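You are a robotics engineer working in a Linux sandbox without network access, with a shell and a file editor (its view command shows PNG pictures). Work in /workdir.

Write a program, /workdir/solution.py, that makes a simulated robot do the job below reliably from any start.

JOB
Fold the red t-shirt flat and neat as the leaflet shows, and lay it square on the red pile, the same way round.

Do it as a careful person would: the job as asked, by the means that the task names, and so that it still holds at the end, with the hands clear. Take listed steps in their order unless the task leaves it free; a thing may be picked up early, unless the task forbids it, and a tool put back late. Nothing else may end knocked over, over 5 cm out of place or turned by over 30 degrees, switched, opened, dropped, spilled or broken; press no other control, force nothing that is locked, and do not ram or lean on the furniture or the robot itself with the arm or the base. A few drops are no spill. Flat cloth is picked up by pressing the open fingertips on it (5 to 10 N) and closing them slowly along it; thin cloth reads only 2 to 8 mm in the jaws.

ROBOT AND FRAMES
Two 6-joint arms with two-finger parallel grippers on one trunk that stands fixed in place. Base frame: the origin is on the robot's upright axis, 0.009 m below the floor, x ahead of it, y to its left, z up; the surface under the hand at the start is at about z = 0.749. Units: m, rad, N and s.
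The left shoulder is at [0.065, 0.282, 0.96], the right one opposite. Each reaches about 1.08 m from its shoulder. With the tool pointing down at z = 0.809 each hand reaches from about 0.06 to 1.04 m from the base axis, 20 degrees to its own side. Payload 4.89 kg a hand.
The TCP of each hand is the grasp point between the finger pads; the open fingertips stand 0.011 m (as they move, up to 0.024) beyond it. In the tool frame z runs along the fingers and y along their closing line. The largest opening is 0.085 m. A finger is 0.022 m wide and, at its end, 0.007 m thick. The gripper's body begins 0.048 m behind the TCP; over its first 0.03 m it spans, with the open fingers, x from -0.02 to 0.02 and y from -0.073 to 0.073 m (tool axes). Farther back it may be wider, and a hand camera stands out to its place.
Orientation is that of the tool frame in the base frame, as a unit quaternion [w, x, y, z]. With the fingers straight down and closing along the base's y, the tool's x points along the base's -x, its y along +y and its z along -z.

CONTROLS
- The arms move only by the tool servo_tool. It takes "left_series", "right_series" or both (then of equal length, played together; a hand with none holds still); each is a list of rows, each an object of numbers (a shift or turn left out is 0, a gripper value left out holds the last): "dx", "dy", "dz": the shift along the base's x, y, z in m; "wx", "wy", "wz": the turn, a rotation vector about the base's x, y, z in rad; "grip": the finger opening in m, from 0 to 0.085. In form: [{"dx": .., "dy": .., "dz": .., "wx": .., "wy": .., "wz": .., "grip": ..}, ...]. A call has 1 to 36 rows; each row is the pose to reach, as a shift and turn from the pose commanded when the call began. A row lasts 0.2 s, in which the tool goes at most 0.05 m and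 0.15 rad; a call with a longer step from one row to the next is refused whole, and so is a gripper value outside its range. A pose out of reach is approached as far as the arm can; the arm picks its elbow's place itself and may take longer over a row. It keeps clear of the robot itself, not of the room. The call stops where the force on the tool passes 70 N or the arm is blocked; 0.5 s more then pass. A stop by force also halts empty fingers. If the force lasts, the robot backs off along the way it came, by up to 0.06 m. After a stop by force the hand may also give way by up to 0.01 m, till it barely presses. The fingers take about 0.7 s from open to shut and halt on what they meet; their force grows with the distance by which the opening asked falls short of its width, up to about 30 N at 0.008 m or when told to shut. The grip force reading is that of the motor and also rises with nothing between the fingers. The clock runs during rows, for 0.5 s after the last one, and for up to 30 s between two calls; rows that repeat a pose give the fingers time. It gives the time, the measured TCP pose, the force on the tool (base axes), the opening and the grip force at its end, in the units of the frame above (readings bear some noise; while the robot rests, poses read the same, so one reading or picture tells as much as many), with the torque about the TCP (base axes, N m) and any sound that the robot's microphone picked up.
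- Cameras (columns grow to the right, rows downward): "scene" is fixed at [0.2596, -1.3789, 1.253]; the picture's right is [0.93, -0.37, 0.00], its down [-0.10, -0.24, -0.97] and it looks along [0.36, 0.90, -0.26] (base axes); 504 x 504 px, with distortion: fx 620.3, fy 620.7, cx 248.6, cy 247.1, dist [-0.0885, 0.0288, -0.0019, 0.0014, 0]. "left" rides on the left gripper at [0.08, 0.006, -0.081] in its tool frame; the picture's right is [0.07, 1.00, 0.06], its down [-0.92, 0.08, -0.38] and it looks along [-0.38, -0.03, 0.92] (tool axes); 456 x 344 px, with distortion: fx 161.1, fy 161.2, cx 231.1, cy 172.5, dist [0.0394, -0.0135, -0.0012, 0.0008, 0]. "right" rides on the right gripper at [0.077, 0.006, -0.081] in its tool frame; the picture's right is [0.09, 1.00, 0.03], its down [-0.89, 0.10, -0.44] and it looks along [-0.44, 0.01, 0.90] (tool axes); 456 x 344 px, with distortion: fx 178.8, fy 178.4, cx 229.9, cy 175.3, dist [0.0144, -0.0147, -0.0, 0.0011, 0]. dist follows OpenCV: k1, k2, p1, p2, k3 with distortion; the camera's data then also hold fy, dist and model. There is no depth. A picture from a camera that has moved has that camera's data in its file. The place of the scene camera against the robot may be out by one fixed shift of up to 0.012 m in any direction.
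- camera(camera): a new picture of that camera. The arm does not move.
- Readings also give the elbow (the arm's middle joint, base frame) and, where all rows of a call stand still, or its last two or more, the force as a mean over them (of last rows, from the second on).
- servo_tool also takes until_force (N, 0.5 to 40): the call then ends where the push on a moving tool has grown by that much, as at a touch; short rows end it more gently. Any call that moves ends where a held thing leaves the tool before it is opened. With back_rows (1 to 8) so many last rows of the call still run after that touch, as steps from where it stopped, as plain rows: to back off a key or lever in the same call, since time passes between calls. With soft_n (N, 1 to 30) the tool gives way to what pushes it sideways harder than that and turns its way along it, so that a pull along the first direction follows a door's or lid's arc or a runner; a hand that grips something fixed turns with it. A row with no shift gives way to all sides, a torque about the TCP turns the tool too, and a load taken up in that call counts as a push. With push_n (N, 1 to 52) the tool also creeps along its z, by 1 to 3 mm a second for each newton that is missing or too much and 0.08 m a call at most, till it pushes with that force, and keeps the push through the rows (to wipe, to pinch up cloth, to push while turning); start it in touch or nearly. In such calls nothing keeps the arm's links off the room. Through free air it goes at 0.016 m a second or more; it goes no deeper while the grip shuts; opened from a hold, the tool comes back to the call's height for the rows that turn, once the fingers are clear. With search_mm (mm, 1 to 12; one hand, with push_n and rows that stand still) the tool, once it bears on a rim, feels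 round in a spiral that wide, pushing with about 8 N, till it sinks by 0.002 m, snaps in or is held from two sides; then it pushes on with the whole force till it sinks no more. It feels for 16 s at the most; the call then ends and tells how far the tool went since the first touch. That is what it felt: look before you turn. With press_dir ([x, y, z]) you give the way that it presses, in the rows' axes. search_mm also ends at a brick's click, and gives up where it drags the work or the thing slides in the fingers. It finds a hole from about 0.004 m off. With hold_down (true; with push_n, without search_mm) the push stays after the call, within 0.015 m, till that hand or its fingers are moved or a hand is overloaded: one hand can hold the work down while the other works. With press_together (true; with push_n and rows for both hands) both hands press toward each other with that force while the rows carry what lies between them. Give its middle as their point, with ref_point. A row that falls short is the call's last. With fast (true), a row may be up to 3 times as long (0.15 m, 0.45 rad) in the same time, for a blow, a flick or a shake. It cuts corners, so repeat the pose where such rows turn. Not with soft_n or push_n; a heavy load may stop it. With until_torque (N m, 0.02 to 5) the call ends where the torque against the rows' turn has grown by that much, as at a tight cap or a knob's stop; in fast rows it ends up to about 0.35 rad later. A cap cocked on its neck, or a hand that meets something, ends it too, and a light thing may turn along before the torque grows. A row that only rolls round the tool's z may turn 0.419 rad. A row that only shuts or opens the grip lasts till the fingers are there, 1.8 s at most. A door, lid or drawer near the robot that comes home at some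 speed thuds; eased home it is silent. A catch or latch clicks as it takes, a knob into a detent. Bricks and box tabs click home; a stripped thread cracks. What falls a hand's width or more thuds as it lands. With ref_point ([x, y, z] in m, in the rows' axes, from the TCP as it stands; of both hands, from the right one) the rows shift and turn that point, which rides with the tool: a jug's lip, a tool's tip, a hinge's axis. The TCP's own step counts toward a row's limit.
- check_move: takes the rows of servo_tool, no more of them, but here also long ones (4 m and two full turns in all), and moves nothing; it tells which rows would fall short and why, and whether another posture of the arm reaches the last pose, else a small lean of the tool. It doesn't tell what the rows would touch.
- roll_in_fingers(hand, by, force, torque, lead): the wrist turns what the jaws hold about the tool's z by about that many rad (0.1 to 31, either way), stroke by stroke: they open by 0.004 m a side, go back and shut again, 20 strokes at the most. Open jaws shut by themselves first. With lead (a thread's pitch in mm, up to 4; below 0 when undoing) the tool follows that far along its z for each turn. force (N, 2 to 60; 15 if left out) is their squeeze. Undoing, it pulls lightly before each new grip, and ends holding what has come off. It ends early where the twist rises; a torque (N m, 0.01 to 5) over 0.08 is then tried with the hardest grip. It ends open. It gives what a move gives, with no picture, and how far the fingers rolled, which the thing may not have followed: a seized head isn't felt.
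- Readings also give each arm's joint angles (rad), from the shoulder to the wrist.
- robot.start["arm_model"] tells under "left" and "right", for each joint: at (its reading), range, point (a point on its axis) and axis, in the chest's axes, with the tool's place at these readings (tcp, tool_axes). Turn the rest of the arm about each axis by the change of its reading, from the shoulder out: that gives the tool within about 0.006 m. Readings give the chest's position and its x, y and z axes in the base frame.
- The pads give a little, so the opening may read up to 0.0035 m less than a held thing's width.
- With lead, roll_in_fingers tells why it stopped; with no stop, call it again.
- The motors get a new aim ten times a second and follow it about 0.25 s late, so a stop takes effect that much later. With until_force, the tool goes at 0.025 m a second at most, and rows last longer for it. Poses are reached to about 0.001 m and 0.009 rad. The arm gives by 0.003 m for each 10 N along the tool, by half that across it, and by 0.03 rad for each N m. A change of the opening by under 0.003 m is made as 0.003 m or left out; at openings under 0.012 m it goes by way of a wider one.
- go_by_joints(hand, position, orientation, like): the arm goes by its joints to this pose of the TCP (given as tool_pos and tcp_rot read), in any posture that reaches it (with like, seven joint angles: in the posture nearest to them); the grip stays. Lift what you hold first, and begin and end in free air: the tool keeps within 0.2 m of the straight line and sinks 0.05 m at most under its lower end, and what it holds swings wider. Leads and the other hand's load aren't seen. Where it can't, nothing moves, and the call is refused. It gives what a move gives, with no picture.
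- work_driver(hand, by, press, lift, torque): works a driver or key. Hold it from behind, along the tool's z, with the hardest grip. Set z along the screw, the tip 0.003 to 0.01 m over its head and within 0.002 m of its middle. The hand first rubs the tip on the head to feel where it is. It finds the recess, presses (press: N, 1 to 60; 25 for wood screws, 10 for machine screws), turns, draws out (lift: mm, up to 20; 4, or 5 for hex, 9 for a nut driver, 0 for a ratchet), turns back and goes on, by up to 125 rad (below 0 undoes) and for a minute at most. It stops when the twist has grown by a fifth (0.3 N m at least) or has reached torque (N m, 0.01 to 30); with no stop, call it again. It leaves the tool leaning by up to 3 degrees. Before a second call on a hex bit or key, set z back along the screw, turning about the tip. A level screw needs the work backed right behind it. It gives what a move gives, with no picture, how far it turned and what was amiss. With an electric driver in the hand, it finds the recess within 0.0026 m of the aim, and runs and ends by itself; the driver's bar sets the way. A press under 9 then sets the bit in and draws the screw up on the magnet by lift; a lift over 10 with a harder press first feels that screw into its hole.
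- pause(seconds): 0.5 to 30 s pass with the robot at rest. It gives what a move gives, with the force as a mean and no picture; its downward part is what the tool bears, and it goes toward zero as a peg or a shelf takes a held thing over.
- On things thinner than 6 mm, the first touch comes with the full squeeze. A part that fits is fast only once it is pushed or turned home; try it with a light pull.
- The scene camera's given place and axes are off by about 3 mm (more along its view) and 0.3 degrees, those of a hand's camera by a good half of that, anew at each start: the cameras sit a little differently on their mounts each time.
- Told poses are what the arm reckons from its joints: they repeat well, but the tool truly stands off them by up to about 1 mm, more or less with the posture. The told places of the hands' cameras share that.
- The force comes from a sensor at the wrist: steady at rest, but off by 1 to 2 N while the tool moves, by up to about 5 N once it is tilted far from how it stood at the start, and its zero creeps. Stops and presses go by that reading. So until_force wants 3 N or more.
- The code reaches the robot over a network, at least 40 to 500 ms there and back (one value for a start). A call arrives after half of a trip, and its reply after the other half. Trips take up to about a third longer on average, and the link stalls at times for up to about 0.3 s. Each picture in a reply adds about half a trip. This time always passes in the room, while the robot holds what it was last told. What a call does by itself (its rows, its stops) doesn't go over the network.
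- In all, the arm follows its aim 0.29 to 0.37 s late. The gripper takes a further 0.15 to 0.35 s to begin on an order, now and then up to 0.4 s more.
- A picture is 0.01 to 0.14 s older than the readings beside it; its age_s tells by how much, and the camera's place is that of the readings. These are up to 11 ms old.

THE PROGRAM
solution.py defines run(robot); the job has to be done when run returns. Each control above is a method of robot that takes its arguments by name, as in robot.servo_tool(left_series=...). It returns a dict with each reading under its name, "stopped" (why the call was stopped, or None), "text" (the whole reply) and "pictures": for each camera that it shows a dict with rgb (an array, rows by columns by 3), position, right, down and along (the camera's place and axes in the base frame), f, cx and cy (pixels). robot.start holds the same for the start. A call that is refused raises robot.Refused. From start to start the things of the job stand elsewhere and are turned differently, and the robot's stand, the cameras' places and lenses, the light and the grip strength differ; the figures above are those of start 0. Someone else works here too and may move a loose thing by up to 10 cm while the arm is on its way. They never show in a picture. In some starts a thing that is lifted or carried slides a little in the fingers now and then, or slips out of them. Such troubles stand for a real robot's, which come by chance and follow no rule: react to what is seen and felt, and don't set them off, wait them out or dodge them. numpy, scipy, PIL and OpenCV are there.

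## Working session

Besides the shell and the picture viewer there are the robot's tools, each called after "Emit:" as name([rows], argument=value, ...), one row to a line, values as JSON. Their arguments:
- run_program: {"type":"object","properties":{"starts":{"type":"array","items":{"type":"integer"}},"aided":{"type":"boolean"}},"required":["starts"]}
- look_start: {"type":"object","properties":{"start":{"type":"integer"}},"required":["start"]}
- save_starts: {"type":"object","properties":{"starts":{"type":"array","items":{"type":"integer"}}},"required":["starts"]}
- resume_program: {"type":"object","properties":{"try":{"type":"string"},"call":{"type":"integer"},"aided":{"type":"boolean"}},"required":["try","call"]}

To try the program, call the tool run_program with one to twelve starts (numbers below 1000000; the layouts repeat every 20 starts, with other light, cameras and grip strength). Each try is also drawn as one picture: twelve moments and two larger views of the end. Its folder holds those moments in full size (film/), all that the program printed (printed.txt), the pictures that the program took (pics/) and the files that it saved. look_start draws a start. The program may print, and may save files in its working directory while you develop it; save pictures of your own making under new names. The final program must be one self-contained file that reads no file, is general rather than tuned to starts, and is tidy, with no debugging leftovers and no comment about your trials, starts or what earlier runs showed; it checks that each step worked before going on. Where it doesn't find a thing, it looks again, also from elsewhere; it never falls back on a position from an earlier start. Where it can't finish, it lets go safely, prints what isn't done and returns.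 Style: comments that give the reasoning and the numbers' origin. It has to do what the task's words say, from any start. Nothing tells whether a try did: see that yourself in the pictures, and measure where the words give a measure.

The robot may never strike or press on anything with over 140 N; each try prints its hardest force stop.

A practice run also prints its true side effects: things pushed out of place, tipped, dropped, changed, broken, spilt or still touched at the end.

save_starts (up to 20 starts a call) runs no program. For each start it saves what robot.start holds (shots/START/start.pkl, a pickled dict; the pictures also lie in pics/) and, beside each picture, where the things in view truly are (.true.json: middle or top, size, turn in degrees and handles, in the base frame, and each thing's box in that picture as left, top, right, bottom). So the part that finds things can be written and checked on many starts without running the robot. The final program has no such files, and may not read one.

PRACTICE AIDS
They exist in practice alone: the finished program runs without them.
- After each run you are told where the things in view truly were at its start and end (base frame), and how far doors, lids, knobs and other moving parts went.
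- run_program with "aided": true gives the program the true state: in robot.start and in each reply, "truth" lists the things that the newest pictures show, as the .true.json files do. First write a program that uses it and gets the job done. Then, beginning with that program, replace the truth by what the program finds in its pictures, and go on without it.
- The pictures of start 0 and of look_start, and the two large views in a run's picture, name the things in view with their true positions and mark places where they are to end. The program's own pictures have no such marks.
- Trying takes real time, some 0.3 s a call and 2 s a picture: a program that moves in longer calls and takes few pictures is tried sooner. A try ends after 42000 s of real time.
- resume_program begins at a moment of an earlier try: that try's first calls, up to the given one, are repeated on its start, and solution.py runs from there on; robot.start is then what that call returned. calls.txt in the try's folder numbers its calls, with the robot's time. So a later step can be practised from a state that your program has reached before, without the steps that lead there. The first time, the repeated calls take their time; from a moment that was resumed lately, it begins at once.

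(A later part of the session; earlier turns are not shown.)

```bash
cd /workdir && ls && wc -l src/*.py && cat build.sh && cat mockall.sh
```

```text
__pycache__
build.sh
cal.py
cfg.py
cfg_lib.py
cfg_toe.py
chain.py
derive.py
dry.py
e.py
ed.py
edges.py
endnum.py
ends.py
ends2.py
endview.py
env.py
far.txt
groups.pkl
hemc.py
lg.sh
mk
mkroom.py
mock.py
mockall.sh
mvs.py
off.py
pics
probes.py
prof.py
queue.txt
rooms.pkl
rooms_old.pkl
roomview.py
runs
sheet.py
shot.py
shots
sights.py
solution.py
src
src_bak1
src_bak2
src_bak3
src_bak4
src_bak5
src_bak6
stands.py
start0
t1.py
t10.py
t11.py
t12.py
t13.py
t2.py
t3.py
t4.py
t5.py
t6.py
t7.py
t8.py
t9.py
t_col.py
t_far.py
t_feas.py
t_fit.py
t_p2.py
t_pile.py
t_rooms.py
t_see.py
t_steps.py
t_survey.py
t_tips.py
tools.py
truth_end.txt
truths.pkl
v
    85 src/a_head.py
   250 src/b_vision.py
    66 src/base0.py
   575 src/c_arms.py
   147 src/d_shirt.py
    46 src/dev.py
    11 src/e1.py
    11 src/e2.py
    81 src/e3.py
     8 src/e4.py
   177 src/e_scout.py
   165 src/f_moves.py
   700 src/g_job.py
    16 src/x1.py
    52 src/x2.py
    18 src/x3.py
    40 src/x4.py
    32 src/x5.py
    22 src/x6.py
    38 src/x7.py
  2540 total
#!/bin/bash
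cd /workdir/src; cat a_head.py b_vision.py c_arms.py d_shirt.py e_scout.py f_moves.py g_job.py "$@" > ../solution.py; python3 -m py_compile ../solution.py
export OMP_NUM_THREADS=1 OPENBLAS_NUM_THREADS=1; cd /workdir
echo "$@" | xargs -n1 -P2 sh -c 'timeout 500 python3 mock.py $0 > mk/$0.out 2>&1'
for i in "$@"; do tail -3 mk/$i.out | cut -c1-200; echo '   ' $(grep '>>' mk/m_start$i/log.txt | cut -d' ' -f2 | cut -c1-9) $(grep -m1 '^fit' mk/m_start$i/log.txt|cut -c18-); grep -h 'Trying\|Not done' mk/m_start$i/log.txt | sort | uniq -c | head -3|cut -c1-150; done
```

```bash
cd /workdir && cat src/g_job.py
```

```text
# ---------------------------------------------------------------- handling cloth

HELD_WIDTH = 0.001             # empty jaws read 0; the task gives 2 mm at least for cloth
WHOLE_CREASE = 0.005           # all eight layers read 6 to 7.5 mm in the jaws, four under 4 mm
BRISK = 0.08                   # m a row, for lifting
DOWN = [0, 0, -1]


class Fingers:
    """Pressing, pinching and letting go."""

    def __init__(self, hands, scout):
        self.hands, self.scout, self.room = hands, scout, hands.room

    def holding(self):
        return [hand for hand in HANDS if HELD_WIDTH < self.hands.width(hand) < 0.028]

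    def touching_height(self, pose, opening, thickness):
        """A pose's height when the higher finger meets the cloth or the lower one the table."""
        tool_x, tool_y, tool_z = np.abs(rotation_of(pose)[2])
        return (self.room.z + max(thickness - tool_y * opening / 2, tool_y * (opening / 2 + 0.007))
                + 0.011 * tool_x - tip_rise(opening) * tool_z)

    def press(self, sight, plan, opening, thickness, force):
        """Set the open fingertips on the cloth, after a last look that it has not been moved."""
        hands = self.hands
        poses = {hand: track[0].copy() for hand, track in plan.items()}
        _, above = self.scout.planner.plan([[raised(pose, HOVER)] for pose in poses.values()],
                                           pressed=(), orders=[tuple(plan)], held=True)
        hands.go({hand: track[0] for hand, track in above.items()}, opening, plan)
        if sight:
            self.scout.check_unmoved(sight, poses)
        unloaded = {hand: hands.force(hand)[2] for hand in poses}
        for pose in poses.values():
            pose[2] = self.touching_height(pose, opening, thickness) - 0.001
        hands.follow({hand: [raised(pose, 0.025), pose] for hand, pose in poses.items()}, [ROW_SHIFT, 0.013])
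        for rows in (3, 3, 5, 8, 12, 20):
            if all(hands.force(hand)[2] - unloaded[hand] > 2.5 for hand in poses):
                return
            hands.play({hand: np.array([hands.pose[hand]] * rows) for hand in poses}, push_n=force, press_dir=DOWN)
        raise Setback('the fingertips met nothing')

    def pinch(self, sight, plan, layers, opening=PINCH_OPENING):
        """Take the cloth's edge at the start of each hand's track.

        One finger presses on the cloth and stays there while the other, just clear of the
        table, sweeps the edge up against it. So the rest of the shirt does not move. With no
        sight of an edge, both fingers close on the spot between them.
        """
        hands = self.hands
        sweeps = dict.fromkeys(plan, np.zeros(6))
        for hand, track in plan.items() if sight else ():
            closing = rotation_of(track[0])[:, 1]
            inward = np.sign(np.diff(sight.depth(track[0][:2] + np.outer((-0.02, 0.02), closing[:2]))))
            sweeps[hand] = np.r_[inward * closing * opening / 2, 0, 0, 0]
        self.press(sight, plan, opening, layers * LAYER, PRESS_N)
        # The fingers lag the arm by about a row.
        shut, moved = np.array([[0, 0, 1, 2, 3, 4, 5, 5], [0, 0, 0, 1, 2, 3, 4, 5]]) / 5
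        hands.play({hand: hands.pose[hand] + np.outer(moved, sweeps[hand]) for hand in plan},
                   opening * (1 - shut), push_n=PRESS_N, press_dir=DOWN)
        self.check_hold(plan)

    def slide(self, sight, plan, thickness, force):
        """Press on something with the fingers wide apart and take it along the tracks."""
        hands = self.hands
        self.press(sight, plan, WIDE_OPEN, thickness, force)
        level = {}
        for hand, track in plan.items():
            heights = np.array([self.touching_height(pose, WIDE_OPEN, thickness) for pose in track])
            level[hand] = np.c_[track[:, :2], hands.pose[hand][2] + heights - heights[0], track[:, 3:]][1:]
        hands.follow(level, 0.02, push_n=force, press_dir=DOWN)

    def check_hold(self, plan):
        if set(self.holding()) != set(plan):
            raise Setback('a hand has no cloth in it')

    def let_go(self, holders, opening=0.03):
        """Open at least that far and draw the fingers back along themselves, then up, as far as there is room."""
        hands = self.hands
        tracks = hands.within_reach({hand: [hands.pose[hand], *withdrawn(hands.pose[hand])] for hand in holders})
        rows = hands.blend(tracks, [ROW_SHIFT, 0.023, ROW_SHIFT])
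        gaps = hands.clearance(rows)
        roomy = np.minimum.accumulate(gaps) > min(gaps[0], 0) - 0.005
        hands.play(hands.eased({hand: poses[roomy] for hand, poses in rows.items()}),
                   np.clip(max(map(hands.width, holders)), opening, WIDE_OPEN))


def stages_of(plan, first, last=None):
    return {hand: track[first:last] for hand, track in plan.items()}


class Shirt:
    """What is remembered about the shirt from one look to the next."""

    def __init__(self):
        self.frame = None          # where it was last laid
        self.laid_by = None        # 'tips' or 'hem'
        self.hem_lays = 0          # since the last shake
        self.fetches = 0           # slides since it was last lifted
        self.setbacks = 0          # in a row


class Skill:
    """A part of the job. All parts share the robot and what is known of the room and the shirt."""

    def __init__(self, fingers, shirt):
        self.fingers, self.shirt, self.scout = fingers, shirt, fingers.scout
        self.hands, self.room, self.planner = fingers.hands, fingers.room, fingers.scout.planner

    def collar_hangs(self, frame):
        """Whether the collar is too far over the table's rim for the hem to be laid on it."""
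        return self.room.table.outside(frame.world((TOP, 0))) > 0.03


# ---------------------------------------------------------------- sliding the shirt within reach

SLIDE_COST = 6.0               # what it is worth not to have to shift the shirt or the pile
LONGEST_PUSH = 0.22            # flat cloth buckles when 0.27 m of it are pushed ahead of the fingers


class Slider(Skill):
    """The skill that the others build on: where a step is out of reach, the shirt is slid first."""

    def slide_plan(self, outline, frames):
        """How to press on a shirt so that it follows these frames without buckling, or None."""
        room, planner, rim = self.room, self.planner, outline[::8]
        passed = np.array([frame.world(rim) for frame in frames])
        if room.clear(passed[1:]).min() < -0.01 or room.hanging(passed[1:]).max() > OVERHANG + 0.02:
            return None
        settings = dict(pressed=range(len(frames)))
        closings = np.radians([90, 45, 135, 0])
        if np.linalg.norm(rim - rim.mean(0), axis=1).max() < 0.18:
            return planner.best([(0, 0, closing) for closing in closings],
                                lambda closing: [slide_track(frames, room.z, rim.mean(0), closing)], **settings)[1]
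        spots = rim.mean(0) + lattice(*[np.arange(-0.28, 0.29, 0.04)] * 2).reshape(-1, 2)
        spots = spots[[cv2.pointPolygonTest(rim.astype(np.float32), tuple(spot), True) > 0.05 for spot in spots]]
        if len(spots) < 2:
            return None
        tracks = np.array([[slide_track(frames, room.z, spot, closing) for closing in closings] for spot in spots])
        left, right = (planner.alone(hand, tracks, **settings) for hand in HANDS)
        # For each spot and bit of the rim: how far that is pushed ahead of it, or borne along beside it.
        way = angle_of((frames[2].local(passed[3]) - frames[2].local(passed[1])).T)
        ahead, aside = (dot(rim - spots[:, None], heading(angle).T) for angle in (way, way + np.pi / 2))
        burdens = np.maximum(ahead, 0.7 * np.abs(aside))
        options = []
        for k, j in itertools.permutations(range(len(spots)), 2):
            burden, crossed = np.minimum(burdens[k], burdens[j]).max(), (spots[j] - spots[k]) @ frames[2].axes[:, 1]
            if burden < LONGEST_PUSH and np.linalg.norm(spots[k] - spots[j]) > 0.15:
                options.append((left[k].min() + right[j].min(), 40 * burden + 5 * crossed,
                                [tracks[k, left[k].argmin()], tracks[j, right[j].argmin()]]))
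        return planner.best(options, lambda pair: pair, tries=4, **settings)[1]

    def slide_goals(self, frame, outline, step, worth=IMPOSSIBLE, **settings):
        """Places for the shirt where a step costs less than `worth`, the way there included; best first."""
        room, planner, pivot = self.room, self.planner, outline.mean(0)
        # An open shirt wrinkles when it is turned; creases stiffen a folded one.
        limpness = 12 if cv2.contourArea(outline.astype(np.float32)) > 0.62 * SHIRT_AREA else 2.5
        goals = {}
        for turn in np.radians(sorted(range(-168, 181, 12), key=abs)):
            if len(goals) > 2 and limpness * abs(turn) > min(goals.values()):
                break
            places, costs = room.places(outline, [frame.angle + turn])
            costs += [limpness * abs(turn) + 8 * np.linalg.norm(at.world(pivot) - frame.world(pivot)) for at in places]
            places, costs = places[costs < worth], costs[costs < worth]
            cost, _, place = planner.best(zip(planner.step_costs(places, step, **settings), costs, places),
                                          lambda place: step(place, room.z), tries=5, **settings)
            if cost < min(worth, IMPOSSIBLE):
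                goals[place] = cost
        return sorted(goals, key=goals.get)

    def bring_within_reach(self, sight, frame, outline, step, pile=None, **settings):
        """Slide the shirt as far toward a good place for a step as the hands can go with it.
        `pile` is where the pile is going to stand then. Gives the shirt's new frame, or None."""
        pivot = outline.mean(0)
        with self.room.imagine(pile=pile or self.room.pile):
            goals = self.slide_goals(frame, outline, step, **settings)
        for some in (goals[:3], goals[3:]):
            for share, goal in itertools.product((1, 0.6, 0.35, 0.2), some):
                frames = on_the_way(frame, goal, np.linspace(0, share, 5), pivot)
                plan = self.slide_plan(outline, frames)
                if plan:
                    self.fingers.slide(sight, plan, LAYER * min(2 * SHIRT_AREA / sight.area, 8), 5)
                    self.scout.shirt_at = frames[-1].world(pivot)
                    return frames[-1]
        return None

    def fetch(self, sight, step):
        """Slide a shirt that is not yet in order, if a few slides have not been spent on that already.

        `step` gets the frame that takes points of the table to where their cloth would then be.
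        """
        shirt = self.shirt
        shirt.fetches += 1
        moved = shirt.fetches < 5 and self.bring_within_reach(sight, UNMOVED, sight.rim, step)
        if moved and shirt.frame:
            shirt.frame = Frame(moved.world(shirt.frame.centre), shirt.frame.angle + moved.angle)
        return bool(moved)

    def slide_for(self, sight, state, step, **settings):
        """Slide the shirt, folded as far as `state` says, toward where a step can be done.
        False if there is no such place."""
        frame = self.bring_within_reach(sight, self.shirt.frame, folded_outline(*state), step, **settings)
        self.shirt.frame = frame or self.shirt.frame
        return bool(frame)


# ---------------------------------------------------------------- spreading it face down

SHAKEN_OUTLINE = resample(np.array([(-TOP, 0.29), (TOP - 0.05, HALF_WIDTH), (TOP - 0.05, -HALF_WIDTH), (-TOP, -0.29)]))
WELL_LAID = 0.026              # a smooth shirt's outline fits within 22 mm
ASKEW = (0, 0.4, -0.4)         # how far a corner may be pinched off its best line, in rad


class Spreader(Slider):
    """Shakes the heap out till the hem shows, and lays the shirt down by that."""

    def tips(self, sight):
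        """Pairs of places to take a crumpled shirt by, best first: sharp corners far apart.

        A corner beside the print is part of the chest, not of a cuff or the hem. What hung
        lowest in the last shake is a true end of the shirt, and taking it brings a new shape.
        Chance has a say, so that a choice that has failed is not made for ever.
        """
        found = []
        for k, angle, inward in sight.corners(widest=np.radians(148)):
            on_chest = (np.linalg.norm(sight.pizza - sight.rim[k], axis=1) < 0.045).sum() > 20
            found.append((sight.rim[k] + 1.2 * BITE * inward, inward, 0.05 * angle + 0.1 * on_chest))
        pairs = [[np.array(part) for part in zip(*pair)] for pair in itertools.combinations(found, 2)]

        def dislike(pair):
            spots, _, flaws = pair
            novelty = self.hands.chance.uniform(0, 0.1 * self.shirt.setbacks)
            if self.shirt.laid_by == 'tips':
                novelty += self.shirt.frame.local(spots)[:, 0].max() + self.hands.chance.uniform(0, 0.06)
            return flaws.sum() - np.linalg.norm(spots[0] - spots[1]) - novelty

        return [pair[:2] for pair in sorted(pairs, key=dislike)]

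    def lift(self, sight, plan, layers, frame, by):
        """Pinch the shirt and carry it to where it hangs free, ready to be laid out in a frame."""
        self.fingers.pinch(sight, plan, layers)
        self.shirt.frame, self.shirt.laid_by, self.shirt.fetches = frame, by, 0
        self.scout.shirt_at = frame.centre
        self.hands.follow(stages_of(plan, 1, 5), [0.02, BRISK, BRISK, BRISK])
        self.fingers.check_hold(plan)

    def shaking_places(self, span):
        """Options for laying down a shirt that hangs from two tips this far apart."""
        room, planner = self.room, self.planner
        frames, further = room.places(SHAKEN_OUTLINE, room.headings(15))
        rough = planner.step_costs(frames, lambda frame, z: lay_tracks(frame, z, span), pressed=())
        frames, further, rough = (part[rough < IMPOSSIBLE] for part in (frames, further, rough))
        # What trails some 0.3 m behind the hands is to be taken next.
        further += np.minimum(20, planner.step_costs(frames, lambda frame, z: take_tracks(
            frame, z, [(0.08, 0.17), (0.08, -0.17)], [(-1, 0)] * 2)))
        # It should also hang over the table, in case it slips, and have room to turn out wide.
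        outposts = [(-0.1, 0.3), (-0.1, -0.3), (TOP + 0.06, 0)]
        further += [20 * np.maximum(0.08 - room.free(frame.world(outposts)), 0).sum()
                    + 2 * abs(frame.axes[1] @ unit(frame.centre)) for frame in frames]
        return list(zip(rough, further, frames))

    def shake_out(self, sight):
        """Take two tips, pull the cloth taut between them and lay it down again."""
        hands, planner, z = self.hands, self.planner, self.room.z
        for rank, (spots, inward) in enumerate(self.tips(sight)[:6]):
            take = take_tracks(UNMOVED, z, spots, inward)
            if planner.plan(take, turns=ASKEW)[0] > IMPOSSIBLE:
                if rank == 0 and self.fetch(sight, lambda moved, z: take_tracks(moved, z, spots, inward)):
< truncated lines 271-405 >
...st = (misfit, state, frame)
        misfit, state, shirt.frame = best
        return None if state == FLAT and misfit > WELL_LAID and shirt.hem_lays < 2 else state

    def fold(self, sight, plan, layers):
        self.fingers.pinch(sight, plan, layers)
        try:
            self.hands.follow(stages_of(plan, 1), 0.035)
            self.fingers.check_hold(plan)
        except Setback:
            # Taking back what is still held leaves the shirt as it lay.
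            self.hands.follow({hand: track[1::-1] for hand, track in plan.items()}, 0.035)
            raise
        self.fingers.let_go(plan)

    def fold_side(self, sight, done):
        room, frame = self.room, self.shirt.frame
        sides = [side for side in (1, -1) if side not in done]
        # A corner that hangs over the table's rim cannot be pinched.
        plans = [self.planner.plan(side_tracks(frame, room.z, side, sight, 7, bool(done)), **side_skews(side))
                 for side in sides if room.table.outside(frame.world(HALF_OUTLINE[:3] * [1, side])).max() < 0]
        cost, plan = min(plans, key=lambda plan: plan[0], default=(IMPOSSIBLE, None))
        if cost < IMPOSSIBLE:
            self.fold(sight, plan, 2)
        elif not any(self.slide_for(sight, (done, False), functools.partial(side_tracks, side=side), **side_skews(side))
                     for side in sides):
            raise GiveUp('a side of the shirt cannot be brought within reach')

    def fold_hem(self, sight):
        cost, plan = self.planner.plan(hem_tracks(self.shirt.frame, self.room.z, sight, 7))
        if cost < IMPOSSIBLE and not self.collar_hangs(self.shirt.frame):
            self.fold(sight, plan, 4)
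        elif not self.slide_for(sight, SIDES_IN, hem_tracks):
            raise GiveUp('the hem cannot be brought within reach')


# ---------------------------------------------------------------- laying it on the pile

TOE_IN = np.radians(15)
PILE_SIZE = (0.244, 0.215)     # round its widest parts
NEAT = 0.018                   # the leaflet's limit for the distance from the pile's edges
IN_PLACE = 0.044               # the task allows 5 cm; the cameras may err by the rest
PUSH_OPENING = 0.075           # wide, so that the pile turns square to the two fingertips


class Stacker(Slider):
    """Turns the folded shirt over onto the pile. A pile that only one hand reaches is drawn
    nearer for that, and afterwards pushed back."""

    def __init__(self, fingers, shirt):
        super().__init__(fingers, shirt)
        self.home = None           # where the pile belongs, once it has been drawn nearer

    def transfer_tracks(self, frame, z, sight=None):
        lifts = lift_tracks(frame, z, sight)
        span = np.linalg.norm((lifts[0][-1] - lifts[1][-1])[:2])
        return joined(lifts, pile_tracks(self.room.pile, z + self.room.pile_height, span))

    def transfer_plan(self, sight):
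        """Fingers that swing apart while they hold the crease work the inner flaps out of the
        fold. So they turn toward each other after the pinch, and keep that lean if they can."""
        tracks = self.transfer_tracks(self.shirt.frame, self.room.z, sight)
        plain = self.planner.demand(tracks)
        inward = tracks[::-1, :, :2] - tracks[:, :, :2]
        inward /= np.linalg.norm(inward, axis=-1, keepdims=True)
        gained = TOE_IN * (np.arange(tracks.shape[1]) > 0)
        needed = dot(np.array(list(plain.values()))[..., 4:], inward) - gained
        # Stages 6 and 7 lie over the pile's far edge, where an arm may have to lean in order to reach.
        at_pinch = np.maximum(needed[:, 0], needed[:, 6:8].max(1) - np.radians(5))
        tracks[..., 4:] += (at_pinch[:, None] + gained)[..., None] * inward
        cost, plan = self.planner.plan(tracks)
        return plan if cost < IMPOSSIBLE else plain

    def put_on_pile(self, sight):
        """True once the shirt is on the pile; False if it had to be slid first."""
        hands, room = self.hands, self.room
        self.scout.measure_pile(sight)
        drawing, stand = self.pile_stand()
        with room.imagine(pile=stand):
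            cost = self.planner.plan(self.transfer_tracks(self.shirt.frame, room.z, sight))[0]
        cost += IMPOSSIBLE * (stand.outside(sight.rim).min() < 0.005)
        worth = cost - SLIDE_COST
        if worth > SLIDE_COST / 2 and self.slide_for(sight, HALVED, self.transfer_tracks, pile=stand, worth=worth):
            return False
        if cost > IMPOSSIBLE:
            raise GiveUp('the folded shirt cannot be brought within reach')
        if drawing:
            self.home = self.home or room.pile
            self.fingers.slide(None, drawing, room.pile_height, 10)
            room.pile = stand
            self.scout.measure_pile(sight)
        plan = self.transfer_plan(sight)
        self.fingers.pinch(sight, plan, 4, CREASE_OPENING)
        if min(map(hands.width, plan)) < WHOLE_CREASE:
            raise Setback('a hand has missed some layers of the crease')
        self.shirt.laid_by = None
        hands.follow(stages_of(plan, 1, 3))
        self.fingers.check_hold(plan)
        hands.follow(stages_of(plan, 3), [ROW_SHIFT] * 4 + [0.035] * 3 + [0.02])
        self.fingers.let_go(plan)
        return True

    def pile_stand(self):
        """The plan that draws the pile to where both hands reach over it, or None if it can stay; and that place."""
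        room, planner, pile = self.room, self.planner, self.room.pile
        top = room.z + room.pile_height
        staying = planner.plan(pile_tracks(pile, top), pressed=())[0]
        if staying < SLIDE_COST:
            return None, pile
        goals = [Frame(pile.centre + shift, pile.angle, pile.size)
                 for shift in lattice(*[np.arange(-0.44, 0.45, 0.02)] * 2).reshape(-1, 2)]
        goals = [goal for goal in goals if room.table.outside(goal.corners()).max() < -0.02
                 and room.leaflet.outside(resample(goal.corners())[::10]).min() > 0.03]
        costs = planner.step_costs(goals, lambda goal, z: pile_tracks(goal, top), pressed=())
        effort = np.array([2 + 20 * np.linalg.norm(goal.centre - pile.centre) for goal in goals])
        options = [(planner.plan(pile_tracks(goals[k], top), pressed=())[0] + effort[k], goals[k])
                   for k in np.argsort(costs + effort)[:60]]
        options = [(0, cost + 300 * self.left_over(goal), goal) for cost, goal in options if cost < IMPOSSIBLE]
        cost, plan, goal = planner.best(options, lambda goal: [slide_track(on_the_way(pile, goal, (0, 0.5, 1)), top)],
                                        pressed=range(3), turns=(0, 0.7, -0.7))
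        if min(cost, staying) >= IMPOSSIBLE:
            raise GiveUp('the pile is out of reach for two hands')
        return (plan, goal) if cost < staying else (None, pile)

    def next_push(self, pile, home):
        """The plan that pushes the pile toward its home, square to one side, and where it then stands; or None."""
        room = self.room
        missing = -home.local(pile.centre)
        for axis in np.argsort(-np.abs(missing)):
            way, by = np.sign(missing[axis]) * home.axes[axis], min(abs(missing[axis]), 0.15)
            if by < 0.016:
                break
            goal = Frame(pile.centre + by * way, home.angle, pile.size)
            # The fingers slant, which keeps the gripper off the shirt on top. Their tips meet the
            # second shirt from below, well above the table, so they may set out from beyond its rim.
            # The flanks lie 1 cm within the footprint, which goes round the shoulders.
            side = pile.centre - (home.size / 2 - (0, 0.01))[axis] * way
            track = [pose_at(side + along * way, room.z + height, left_of(way), LET_GO_LEAN * way)
                     for along, height in ((-0.045, HOVER), (-0.045, 0.016), (by, 0.016))]
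            wider = Frame(room.table.centre, room.table.angle, room.table.size + 0.2)
            with room.imagine(pile=goal, berth=0, table=wider):
                cost, plan = self.planner.plan([track], pressed=(1, 2))
            if cost < IMPOSSIBLE:
                return plan, goal
        return None

    def left_over(self, stand):
        """How far from its home the pile would end, if it were pushed back from a stand."""
        home = self.home or self.room.pile
        with self.room.imagine(pile_height=self.room.pile_height + FOLDED_HEIGHT):
            while push := self.next_push(stand, home):
                stand = push[1]
        return np.linalg.norm(stand.centre - home.centre)

    def push_home(self):
        """Give the pile the next push that it needs. True if it needs none."""
        hands, room = self.hands, self.room
        self.scout.measure_pile()
        off = np.linalg.norm(room.pile.centre - self.home.centre)
        push = off > IN_PLACE / 2 and self.next_push(room.pile, self.home)
        if not push:
            if off > IN_PLACE:
                raise GiveUp('no hand reaches the side that has to be pushed')
            return True
        plan, goal = push
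        hands.go({hand: track[0] for hand, track in plan.items()}, PUSH_OPENING, plan)
        hands.follow(stages_of(plan, 1), [0.03, 0.012])
        room.pile = goal
        self.fingers.let_go(plan, WIDE_OPEN)
        return False

    def lies_neatly(self):
        """Whether the shirt on the pile shows its print in the middle and upright, and nothing juts out."""
        bare = self.room.pile
        try:
            pile, pizza = self.scout.sight_pile()
            jut = Frame((0, 0), 0, PILE_SIZE).outside(self.scout.silhouette()).max()
        except Setback:
            return False
        shift = np.abs(bare.local(pizza.mean(0)) - bare.local(self.scout.pile_print.mean(0))).max()
        print(f'On the pile: the print is {shift * 1000:.0f} mm off, the cloth juts out by {jut * 1000:.0f} mm.')
        return shift < 0.025 and jut < NEAT and abs(wrap(pile.angle - bare.angle)) < np.radians(10)

    def take_off_pile(self):
        """Lift the shirt off the pile again by its middle. Gives the hand that holds it."""
        room = self.room
        track = [pose_at(room.pile.centre, room.z + room.pile_height + up, room.pile.axes[1]) for up in (0, 0.3)]
        plan = self.planner.demand([track], turns=(0, 0.8, -0.8))
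        self.fingers.pinch(None, plan, room.pile_height / LAYER, CREASE_OPENING)
        self.hands.follow(stages_of(plan, 1))
        return next(iter(plan))


# ---------------------------------------------------------------- the whole job

MOST_STEPS = 60                # six steps do it if nothing goes wrong
MOST_SETBACKS = 10             # in a row


class Job:
    def __init__(self, robot):
        self.room, self.shirt = Room(), Shirt()
        self.hands = Hands(robot, self.room)
        self.scout = Scout(self.hands, Planner(self.hands.arms, self.room))
        self.fingers = Fingers(self.hands, self.scout)
        self.spreader, self.folder, self.stacker = (
            skill(self.fingers, self.shirt) for skill in (Spreader, Folder, Stacker))

    def step(self):
        """Look at the shirt and do what it needs next. True once it lies neatly on the pile."""
        shirt = self.shirt
        if self.scout.pile_print is None:
            self.scout.survey()
        sight = self.scout.sight_shirt()
        if not sight:
            if self.scout.feel_pile() < self.room.pile_height + LAYER:
                raise GiveUp('the shirt is neither on the table nor on the pile')
            return self.accept_or_take_back()
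        state = self.folder.recognise(sight)
        if shirt.setbacks > 4:
            self.spreader.shake_out(sight)
        elif not state or state != HALVED and sight.shows_front(Frame(shirt.frame.world((-TOP, 0)), shirt.frame.angle)):
            # What two lays by the hem have not straightened is twisted, and a third would not help.
            hem = sight.hem() if shirt.hem_lays < 2 + bool(state) else None
            if hem is None:
                self.spreader.shake_out(sight)
            else:
                self.spreader.lay_by_hem(sight, hem)
        elif state == HALVED:
            return self.stacker.put_on_pile(sight) and self.accept_or_take_back()
        elif state == SIDES_IN:
            self.folder.fold_hem(sight)
        else:
            self.folder.fold_side(sight, state[0])
        return False

    def accept_or_take_back(self):
        """True if the shirt lies neatly on the pile; if not, it goes back onto the table."""
        height = self.room.pile_height + FOLDED_HEIGHT
        with self.room.imagine(pile_height=height):
            holder = None if self.stacker.lies_neatly() else self.stacker.take_off_pile()
        if holder:
            self.spreader.trail(holder)
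        else:
            self.room.pile_height = height
        return not holder

    def put_down(self):
        """Lay whatever is still held on the free part of the table and let go of it."""
        hands, room = self.hands, self.room
        high = [hand for hand in self.fingers.holding()
                if hands.pose[hand][2] > room.z + 0.06 or room.free(hands.pose[hand]) < 0]
        keeper = max(high, key=hands.width, default=None)
        engaged = [hand for hand in HANDS if hand != keeper
                   and (hand in self.fingers.holding() or hands.pose[hand][2] < room.z + 0.03)]
        if engaged:
            with contextlib.suppress(Setback):      # once open, they get away with the next move
                self.fingers.let_go(engaged)
        if keeper:
            self.spreader.trail(keeper)
        return True

    def rest(self):
        self.hands.go({hand: self.hands.home(hand) for hand in HANDS}, WIDE_OPEN)
        return True

    def persist(self, what, step):
        """Repeat a step till it reports its end, freeing the hands after each setback. False if it never does."""
        shirt, why = self.shirt, 'it took too many steps'
        shirt.setbacks = 0
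        for _ in range(MOST_STEPS):
            try:
                if shirt.setbacks:
                    self.put_down()
                if step():
                    return True
                shirt.setbacks = 0
            except (Setback, GiveUp) as trouble:
                shirt.setbacks += 1
                if isinstance(trouble, GiveUp) or shirt.setbacks > MOST_SETBACKS:
                    why = trouble
                    break
                print('Trying again:', trouble)
        print(f'Not done: {what} ({why}).')
        return False


def run(robot):
    job = Job(robot)
    if job.persist('folding the shirt and laying it on the pile', job.step):
        print('The shirt lies folded on the pile.')
    else:
        job.persist('laying down what was held', job.put_down)
    if job.stacker.home:
        job.persist('putting the pile back', job.stacker.push_home)
    job.persist('taking the hands away', job.rest)
```

```bash
cd /workdir && sed -n 262,410p src/g_job.py
```

```text
        return list(zip(rough, further, frames))

    def shake_out(self, sight):
        """Take two tips, pull the cloth taut between them and lay it down again."""
        hands, planner, z = self.hands, self.planner, self.room.z
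        for rank, (spots, inward) in enumerate(self.tips(sight)[:6]):
            take = take_tracks(UNMOVED, z, spots, inward)
            if planner.plan(take, turns=ASKEW)[0] > IMPOSSIBLE:
                if rank == 0 and self.fetch(sight, lambda moved, z: take_tracks(moved, z, spots, inward)):
                    return
                continue
            span, line = max(np.linalg.norm(spots[0] - spots[1]) - 0.02, 0.33), angle_of(spots[0] - spots[1])
            options = [(rough, further + 0.5 * abs(wrap(frame.angle + order * np.pi / 2 - line)), (frame, order))
                       for rough, further, frame in self.shaking_places(span) for order in (1, -1)]
            _, plan, option = planner.best(options, lambda option: shake_tracks(take[::option[1]], option[0], z, span),
                                           turns=ASKEW)
            if plan:
                break
        else:
            return self.hang_from_one_hand(sight)
        self.shirt.hem_lays = 0
        self.lift(sight, plan, 3, option[0], 'tips')
        hands.follow(stages_of(plan, 5, 6), 0.005, until_force=4)
        # The cloth takes about 130 N a metre, so 24 mm less leaves 1 N of pull.
        span = np.linalg.norm((hands.pose['left'] - hands.pose['right'])[:2]) - 0.024
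        tracks = np.array(lay_tracks(self.shirt.frame, z, span))
        tracks[..., 3] = [track[5:9, 3] for track in plan.values()]
        hands.follow(planner.demand(tracks, pressed=(), orders=[tuple(plan)], held=True))
        self.fingers.let_go(plan)

    def hang_from_one_hand(self, sight):
        """For a shirt that two hands cannot take."""
        options = [(0, angle, take_tracks(UNMOVED, self.room.z, [sight.rim[k] + 1.2 * BITE * inward], [inward]))
                   for k, angle, inward in sight.corners(widest=np.radians(170))]
        plan = self.planner.best(options, lambda tracks: tracks, turns=ASKEW)[1]
        if not plan:
            raise GiveUp('the shirt is out of reach')
        self.fingers.pinch(sight, plan, 3)
        self.trail(*plan)

    def trail(self, hand):
        """Lay a shirt that hangs from one hand down at length, where both its ends can be taken."""
        room, planner = self.room, self.planner
        frames, further = room.places(resample(Frame((0, 0), 0, (0.64, 0.24)).corners()), room.headings(30))
        further += np.minimum(20, planner.step_costs(frames, lambda frame, z: take_tracks(
            frame, z, [(TOP, 0), (-TOP, 0)], [(-1, 0), (1, 0)])))
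        _, plan, frame = planner.best([(0, cost, frame) for cost, frame in zip(further, frames)],
                                      lambda frame: lay_tracks(frame, room.z, 0)[:1],
                                      tries=100, pressed=(), orders=[(hand,)])
        if not plan:
            raise GiveUp('there is no place within reach to lay the shirt down')
        self.shirt.laid_by, self.shirt.hem_lays, self.shirt.fetches = None, 0, 0
        self.scout.shirt_at = frame.centre
        self.hands.go({hand: plan[hand][0]}, None, plan)
        self.hands.follow(stages_of(plan, 1))
        self.fingers.let_go(plan)

    def folding_places(self, angles):
        """Options for laying the shirt by its hem, with what the steps that follow would cost there."""
        room, planner = self.room, self.planner
        frames, narrow = room.places(OUTLINE, angles)
        rough = planner.step_costs(frames, lay_tracks, pressed=())
        frames, narrow, rough = (part[rough < IMPOSSIBLE] for part in (frames, narrow, rough))
        # With the collar pointing the pile's way, the arms would cross in turning the shirt over.
        narrow += [SLIDE_COST * (frame.axes[0] @ room.pile.axes[0] > 0.15) for frame in frames]
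        steps = [(functools.partial(side_tracks, side=side), side_skews(side)) for side in (1, -1)]
        steps += [(hem_tracks, {}), (lift_tracks, {})]
        # A step that is out of reach costs a slide, which suits the shirt less while it lies open.
        most = SLIDE_COST * np.array([4, 4, 1, 1])
        least = np.outer([self.collar_hangs(frame) for frame in frames], most * [0, 0, 1, 0])
        costs = np.transpose([planner.step_costs(frames, step, **how) for step, how in steps]).clip(least, most)
        # The rough costs ignore the other arm, so the promising places are planned in full.
        best = np.inf
        for k in np.argsort(rough + narrow + costs.sum(1)):
            if rough[k] + narrow[k] + costs[k].sum() < best + 1.5:
                planned = [planner.plan(step(frames[k], room.z), **how)[0] for step, how in steps]
                costs[k] = np.clip(planned, least[k], most)
                best = min(best, rough[k] + narrow[k] + costs[k].sum())
        return list(zip(rough, narrow + costs.sum(1), frames))

    def lay_by_hem(self, sight, hem):
        """Take the hem's corners, let the shirt hang and lay it face down."""
        planner, z = self.planner, self.room.z
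        lying = Frame(hem.mean(0), angle_of(hem[1] - hem[0]) + np.pi / 2)
        up, left = lying.axes
        spots = np.array([within_edges(sight, corner + BITE * (up - side * left), side * left, -up)
                          for corner, side in zip(hem, (1, -1))])
        way = -1 if sight.shows_front(lying) else 1

        def tracks(frame, inward, moved=UNMOVED):
            return joined(take_tracks(moved, z, spots, inward @ lying.axes)[::way],
                          lay_tracks(frame, z, closing=inward * [way, 1]), 2)

        angles, places = self.room.headings(15), []
        handy = way * up @ heading(angles) > -0.3
        for some in (angles[handy], angles[~handy]):
            found = self.folding_places(some)
            places += found
            # A corner that is taken from its side can be reached further off, but lies less smooth afterwards.
            options = [(rough, further + extra + 1 - way * up @ frame.axes[0], (frame, inward))
                       for rough, further, frame in found for extra, inward in ((0, FROM_HEM), (2, FROM_SIDES))]
            _, plan, option = planner.best(options, lambda option: tracks(*option))
            if plan:
                self.shirt.hem_lays += 1
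                self.lift(sight, plan, 2, option[0], 'hem')
                self.hands.follow(stages_of(plan, 5))
                self.fingers.let_go(plan)
                return
        # A shirt that happens to lie flat and face down can be folded where it is.
        frame, misfit = sight.fit(OUTLINE, Frame(lying.world((TOP, 0)), lying.angle), self.room.table)
        if way > 0 and misfit < WELL_LAID:
            self.shirt.frame, self.shirt.laid_by = frame, 'hem'
            return
        frame = planner.best(places, lambda frame: lay_tracks(frame, z), pressed=())[2]
        if not frame:
            raise GiveUp('too little of the table is within reach to spread the shirt')
        if not self.fetch(sight, lambda moved, z: tracks(frame, FROM_SIDES, moved)):
            self.shake_out(sight)


# ---------------------------------------------------------------- folding it

# How far the shirt is folded: which sides are in, and whether the hem is up.
FLAT, SIDES_IN, HALVED = ((), False), ((1, -1), False), ((1, -1), True)
STATES = (FLAT, ((1,), False), ((-1,), False), SIDES_IN, HALVED)


class Folder(Slider):
    """The leaflet's three folds."""

    def recognise(self, sight):
        """How far the shirt is folded, or None if it is not in order.

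        A twisted shirt does not fit within 50 mm. A flat one that is neither twisted nor well
        laid is worth laying once more.
        """
        shirt = self.shirt
        best = (0.035, None, shirt.frame)
        for state in STATES if shirt.laid_by == 'hem' else ():
            outline = folded_outline(*state)
            if abs(sight.area / cv2.contourArea(outline.astype(np.float32)) - 1) < 0.25:
                frame, misfit = sight.fit(outline, shirt.frame, self.room.table)
                if misfit < best[0]:
                    best = (misfit, state, frame)
        misfit, state, shirt.frame = best
        return None if state == FLAT and misfit > WELL_LAID and shirt.hem_lays < 2 else state

    def fold(self, sight, plan, layers):
        self.fingers.pinch(sight, plan, layers)
```

```bash
cd /workdir && cat src/a_head.py src/f_moves.py
```

```text
"""Fold the red t-shirt as the leaflet shows and lay it on the pile."""
import contextlib
import functools
import itertools

import cv2
import numpy as np
from scipy import ndimage, optimize
from scipy.interpolate import interp1d
from scipy.spatial import cKDTree
from scipy.spatial.transform import Rotation

HANDS = ('left', 'right')
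SIDE = {'left': 1, 'right': -1}

# Sizes of the things, in m, as the cameras measure them.
TABLE_SIZE = (0.70, 1.20)
LEAFLET_SIZE = (0.193, 0.42)
LEAFLET_HEIGHT = 0.265
LEAFLET_LEAN = 0.135           # how far its top edge stands behind its foot
ROUGH_TABLE_Z = 0.745          # the task's figure; good to 15 mm, so it is then felt


class Setback(Exception):
    """A step did not work, but looking again and going on may mend it."""


class GiveUp(Exception):
    """The job cannot be finished."""


# ---------------------------------------------------------------- plane geometry

def unit(v):
    return np.asarray(v, float) / np.linalg.norm(v)


def dot(a, b):
    return np.einsum('...i,...i', a, b)


def heading(angle):
    return np.array([np.cos(angle), np.sin(angle)])


def angle_of(v):
    return np.arctan2(v[1], v[0])


def wrap(angle):
    return (angle + np.pi) % (2 * np.pi) - np.pi


def left_of(v):
    return np.array([-v[1], v[0]])


class Frame:
    """A place and a heading on the table; with a size, the rectangle around it."""

    def __init__(self, centre, angle, size=(0, 0)):
        self.centre = np.array(centre, float)
        self.angle = float(angle)
        self.size = np.array(size, float)
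        self.axes = np.array([heading(angle), left_of(heading(angle))])

    def coordinates(self, points):
        points = np.asarray(points)
        x, y = points[..., 0] - self.centre[0], points[..., 1] - self.centre[1]
        return [x * axis[0] + y * axis[1] for axis in self.axes]

    def local(self, points):
        return np.stack(self.coordinates(points), -1)

    def world(self, points):
        return np.asarray(points) @ self.axes + self.centre

    def outside(self, points):
        """Distance of points from the rectangle, below zero within it."""
        x, y = (np.abs(part) - size / 2 for part, size in zip(self.coordinates(points), self.size))
        return np.where((x > 0) & (y > 0), np.sqrt(x * x + y * y), np.maximum(x, y))

    def corners(self):
        return self.world(self.size / 2 * [[1, 1], [-1, 1], [-1, -1], [1, -1]])



# ---------------------------------------------------------------- the tracks of each step
#
# Each step is laid out in the shirt's frame, so that it can be tried on paper for any place
# on the table. A track begins where the finger on the cloth stands during the pinch.

BITE = 0.025                   # from the cloth's edge to that finger
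LAYER = 0.0028                 # fingertips on the flat shirt's two layers stand 5.6 mm high
SLOPE_SHARE = 0.55
HANG = LENGTH + 0.035          # held this high by any edge, the shirt clears the table
WIDEST_HOLD = 0.56             # from a cuff to the far corner of the hem, less the bites
LET_GO_LEAN = np.radians(35)   # fingers that point back along the cloth leave its edge flat
CREASE_OPENING = 0.056         # the eight layers of the last crease bulge further out
CREASE_HELD = 0.022            # how far that crease comes to lie behind the fingertips
CREASE_SPAN = FOLDED_SIZE[1] - 2 * BITE
FROM_HEM = np.array([(1, 0), (1, 0)])       # the ways in which two pinches sweep the cloth
FROM_SIDES = np.array([(0, -1), (0, 1)])
UNMOVED = Frame((0, 0), 0)


def pinch_pose(spot, z, inward, layers=2, opening=PINCH_OPENING):
    """Open fingers with one tip on a spot of the cloth. They lean so that the other tip,
    beyond the cloth's edge, is just clear of the table."""
    slope = (SLOPE_SHARE * layers * LAYER) / opening
    return pose_at(spot - inward * opening / 2, z + 0.005, inward, slope * inward)


def carried(before, after, stages):
    """Stages between two pairs of poses, in which the pair turns about its middle as one body."""
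    pairs = np.array([before, after])
    middles = pairs[..., :2].mean(1, keepdims=True)
    pairs[..., :2] -= middles
    turn = wrap(angle_of(pairs[1, 0]) - angle_of(pairs[0, 0]))
    pairs[1, :, 3] = pairs[0, :, 3] + turn + wrap(pairs[1, :, 3] - pairs[0, :, 3] - turn)
    poses = np.zeros((2, stages, 6))
    for k, share in enumerate(np.linspace(0, 1, stages + 2)[1:-1]):
        for pair, middle, weight, angle in zip(pairs, middles, (1 - share, share), turn * np.array([share, share - 1])):
            axes = Frame((0, 0), angle).axes
            poses[:, k] += weight * np.c_[middle + pair[:, :2] @ axes, pair[:, 2], pair[:, 3] + angle, pair[:, 4:] @ axes]
    return poses


def joined(first, second, stages=3):
    """Two pairs of tracks, with the carry from the one to the other."""
    first, second = np.array(first), np.array(second)
    return np.concatenate([first, carried(first[:, -1], second[:, 0], stages), second], 1)


def take_tracks(frame, z, spots, inward):
    """Pinch the cloth's edge at these spots and raise it a little."""
    return [[pinch_pose(spot, z, into), pose_at(spot, z + 0.04, into)]
            for spot, into in zip(frame.world(spots), inward @ frame.axes)]


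def lay_tracks(frame, z, span=2 * (HALF_WIDTH - BITE) + 0.005, closing=FROM_HEM):
    """Lay the hanging shirt down a 45 degree slope, so that it trails behind the hands."""
    end = BITE - TOP
    stages = ((end + HANG, HANG, 0), (end + HANG / 2, HANG / 2, 0), (end + 0.05, 0.045, 0.7), (end, 0.016, 0.7))
    return [[pose_at(frame.world((along, side * span / 2)), z + height, across @ frame.axes,
                     share * LET_GO_LEAN * frame.axes[0]) for along, height, share in stages]
            for side, across in zip((1, -1), closing)]


def shake_tracks(take, frame, z, span):
    """Lift the shirt, draw the hands apart (stage 5) and lay it down. How far they get is not
    known beforehand, so the tracks hold the lay at the widest and at the narrowest."""
    narrow = joined(take, lay_tracks(frame, z, span, FROM_SIDES), 2)
    return np.concatenate([narrow[:, :5], lay_tracks(frame, z, WIDEST_HOLD, FROM_SIDES), narrow[:, -1:]], 1)


def fold_tracks(spots, landings, z, layers, stages):
    """Carry cloth over a crease. The arc is a quarter flatter than a circle, or it would lift the crease."""
    return [[pinch_pose(spot, z, unit(landing - spot), layers)]
            + [pose_at(spot + (landing - spot) * (1 - np.cos(np.pi * share)) / 2,
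                       z + 0.005 + share * (2 * layers * LAYER + 0.003)
                       + 0.375 * np.linalg.norm(landing - spot) * np.sin(np.pi * share),
                       landing - spot, share * LET_GO_LEAN * unit(spot - landing))
               for share in np.linspace(0, 1, stages)[1:]] for spot, landing in zip(spots, landings)]


def skewed(tracks, angle):
    """Folding tracks with the pinch turned about the finger on the cloth. A fold mirrors the
    cloth, so the hand ends turned as far the other way."""
    tracks = np.array(tracks)
    first, turn = tracks[..., 0, :], Frame((0, 0), angle)
    to_finger = PINCH_OPENING / 2 * np.moveaxis(heading(first[..., 3] + np.pi / 2), 0, -1)
    first[..., :2] += to_finger - turn.world(to_finger)
    first[..., 4:] = turn.world(first[..., 4:])
    tracks[..., 3] += angle * np.cos(np.linspace(0, np.pi, tracks.shape[-2]))
    return tracks


def side_skews(side):
    """How the two pinches of a side fold may be turned, so that an arm can lean out to reach.
    The corner of the hem can be taken all the way round to the hem's own edge."""
    return dict(turns=[side * np.linspace(-0.8, 1.6, 7), np.linspace(-0.8, 0.8, 7)], turning=skewed)


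def within_edges(sight, spot, *outward):
    """The spot, moved till it is one bite from the true edges in these directions."""
    for direction in outward if sight else ():
        spot = sight.edge(spot, direction) - BITE * direction
    return spot


def side_tracks(frame, z, side, sight=None, stages=3, second=False):
    """One hand takes the hem's corner, the other the cuff near its upper corner.

    The second crease is measured from where the first truly lies, so that they run parallel.
    """
    up, out = frame.axes * [[1], [side]]
    hem, cuff = frame.world(HALF_OUTLINE[[0, 3]] * [1, side])
    if sight:
        cuff = sight.rim[np.argmax(sight.rim @ (out + 0.25 * up))]
    spots = np.array([within_edges(sight, hem + BITE * (up - out), out, -up),
                      within_edges(sight, cuff - 0.012 * up, out) - (0 if sight else BITE) * out])
    along = frame.local(spots)[:, 0]
    opposite = frame.world(np.c_[along, -side * crease(along)])
    if second:
        opposite = np.array([sight.edge(point, -out) for point in opposite])
    across = unit(out - TAPER * up)
    beyond = (spots - opposite) @ across - 2 * crease(along)
    return fold_tracks(spots, spots - 2 * np.outer(beyond, across), z, 2, stages)


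def hem_tracks(frame, z, sight=None, stages=3):
    """Both hands take the hem by the creases and lay it just beyond the collar's top. It draws
    level when the shirt is turned over, because it then goes round the outside of the bend."""
    spots = np.array([within_edges(sight, frame.world((BITE - TOP, side * (crease(-TOP) - BITE))),
                                   side * frame.axes[1], -frame.axes[0]) for side in (1, -1)])
    landings = frame.world(np.c_[np.full(2, TOP + 0.007 - BITE), frame.local(spots)[:, 1]])
    return fold_tracks(spots, landings, z, 4, stages)


def lift_tracks(frame, z, sight=None):
    """Peel the folded shirt off the table by its last crease, where the fingers clamp the flaps too."""
    up, left = frame.axes
    spots = [within_edges(sight, frame.world((BITE + 0.007, side * CREASE_SPAN / 2)), -up, side * left) + 0.003 * up
             for side in (1, -1)]
    return [[pinch_pose(spot, z, up, 4, CREASE_OPENING)]
            + [pose_at(spot + along * up, z + height, up) for along, height in ((0.04, 0.13), (0.16, 0.3))]
            for spot in spots]


def pile_tracks(pile, z, span=CREASE_SPAN):
    """Draw the hanging shirt from the pile's far edge to its near one, which turns it over."""
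    hang = TOP - CREASE_HELD
    stages = ((hang - 0.11, hang + 0.03, 0), (hang + 0.01, hang + 0.018, 0), (hang / 2 + 0.005, hang / 2 + 0.014, 0.3),
              (0.025, 0.04, 0.85), (0, 0.02, 1))
    return [[pose_at(pile.world((CREASE_HELD - FOLDED_SIZE[0] / 2 + along, side * span / 2)), z + height,
                     -pile.axes[0], share * 0.5 * LET_GO_LEAN * pile.axes[0]) for along, height, share in stages]
            for side in (-1, 1)]


def on_the_way(frame, goal, shares, pivot=(0, 0)):
    """Frames between two, the pivot going straight and the rest turning about it."""
    turn, start, end = wrap(goal.angle - frame.angle), frame.world(pivot), goal.world(pivot)
    frames = [Frame(start + share * (end - start), frame.angle + share * turn) for share in shares]
    return [Frame(at.world(np.negative(pivot)), at.angle) for at in frames]


def slide_track(frames, z, spot=(0, 0), closing=np.pi / 2):
    """Fingertips that press on a spot of a thing, and shift and turn with it through these frames."""
    return [pose_at(at.world(spot), z + 0.005, heading(at.angle + closing)) for at in frames]
```

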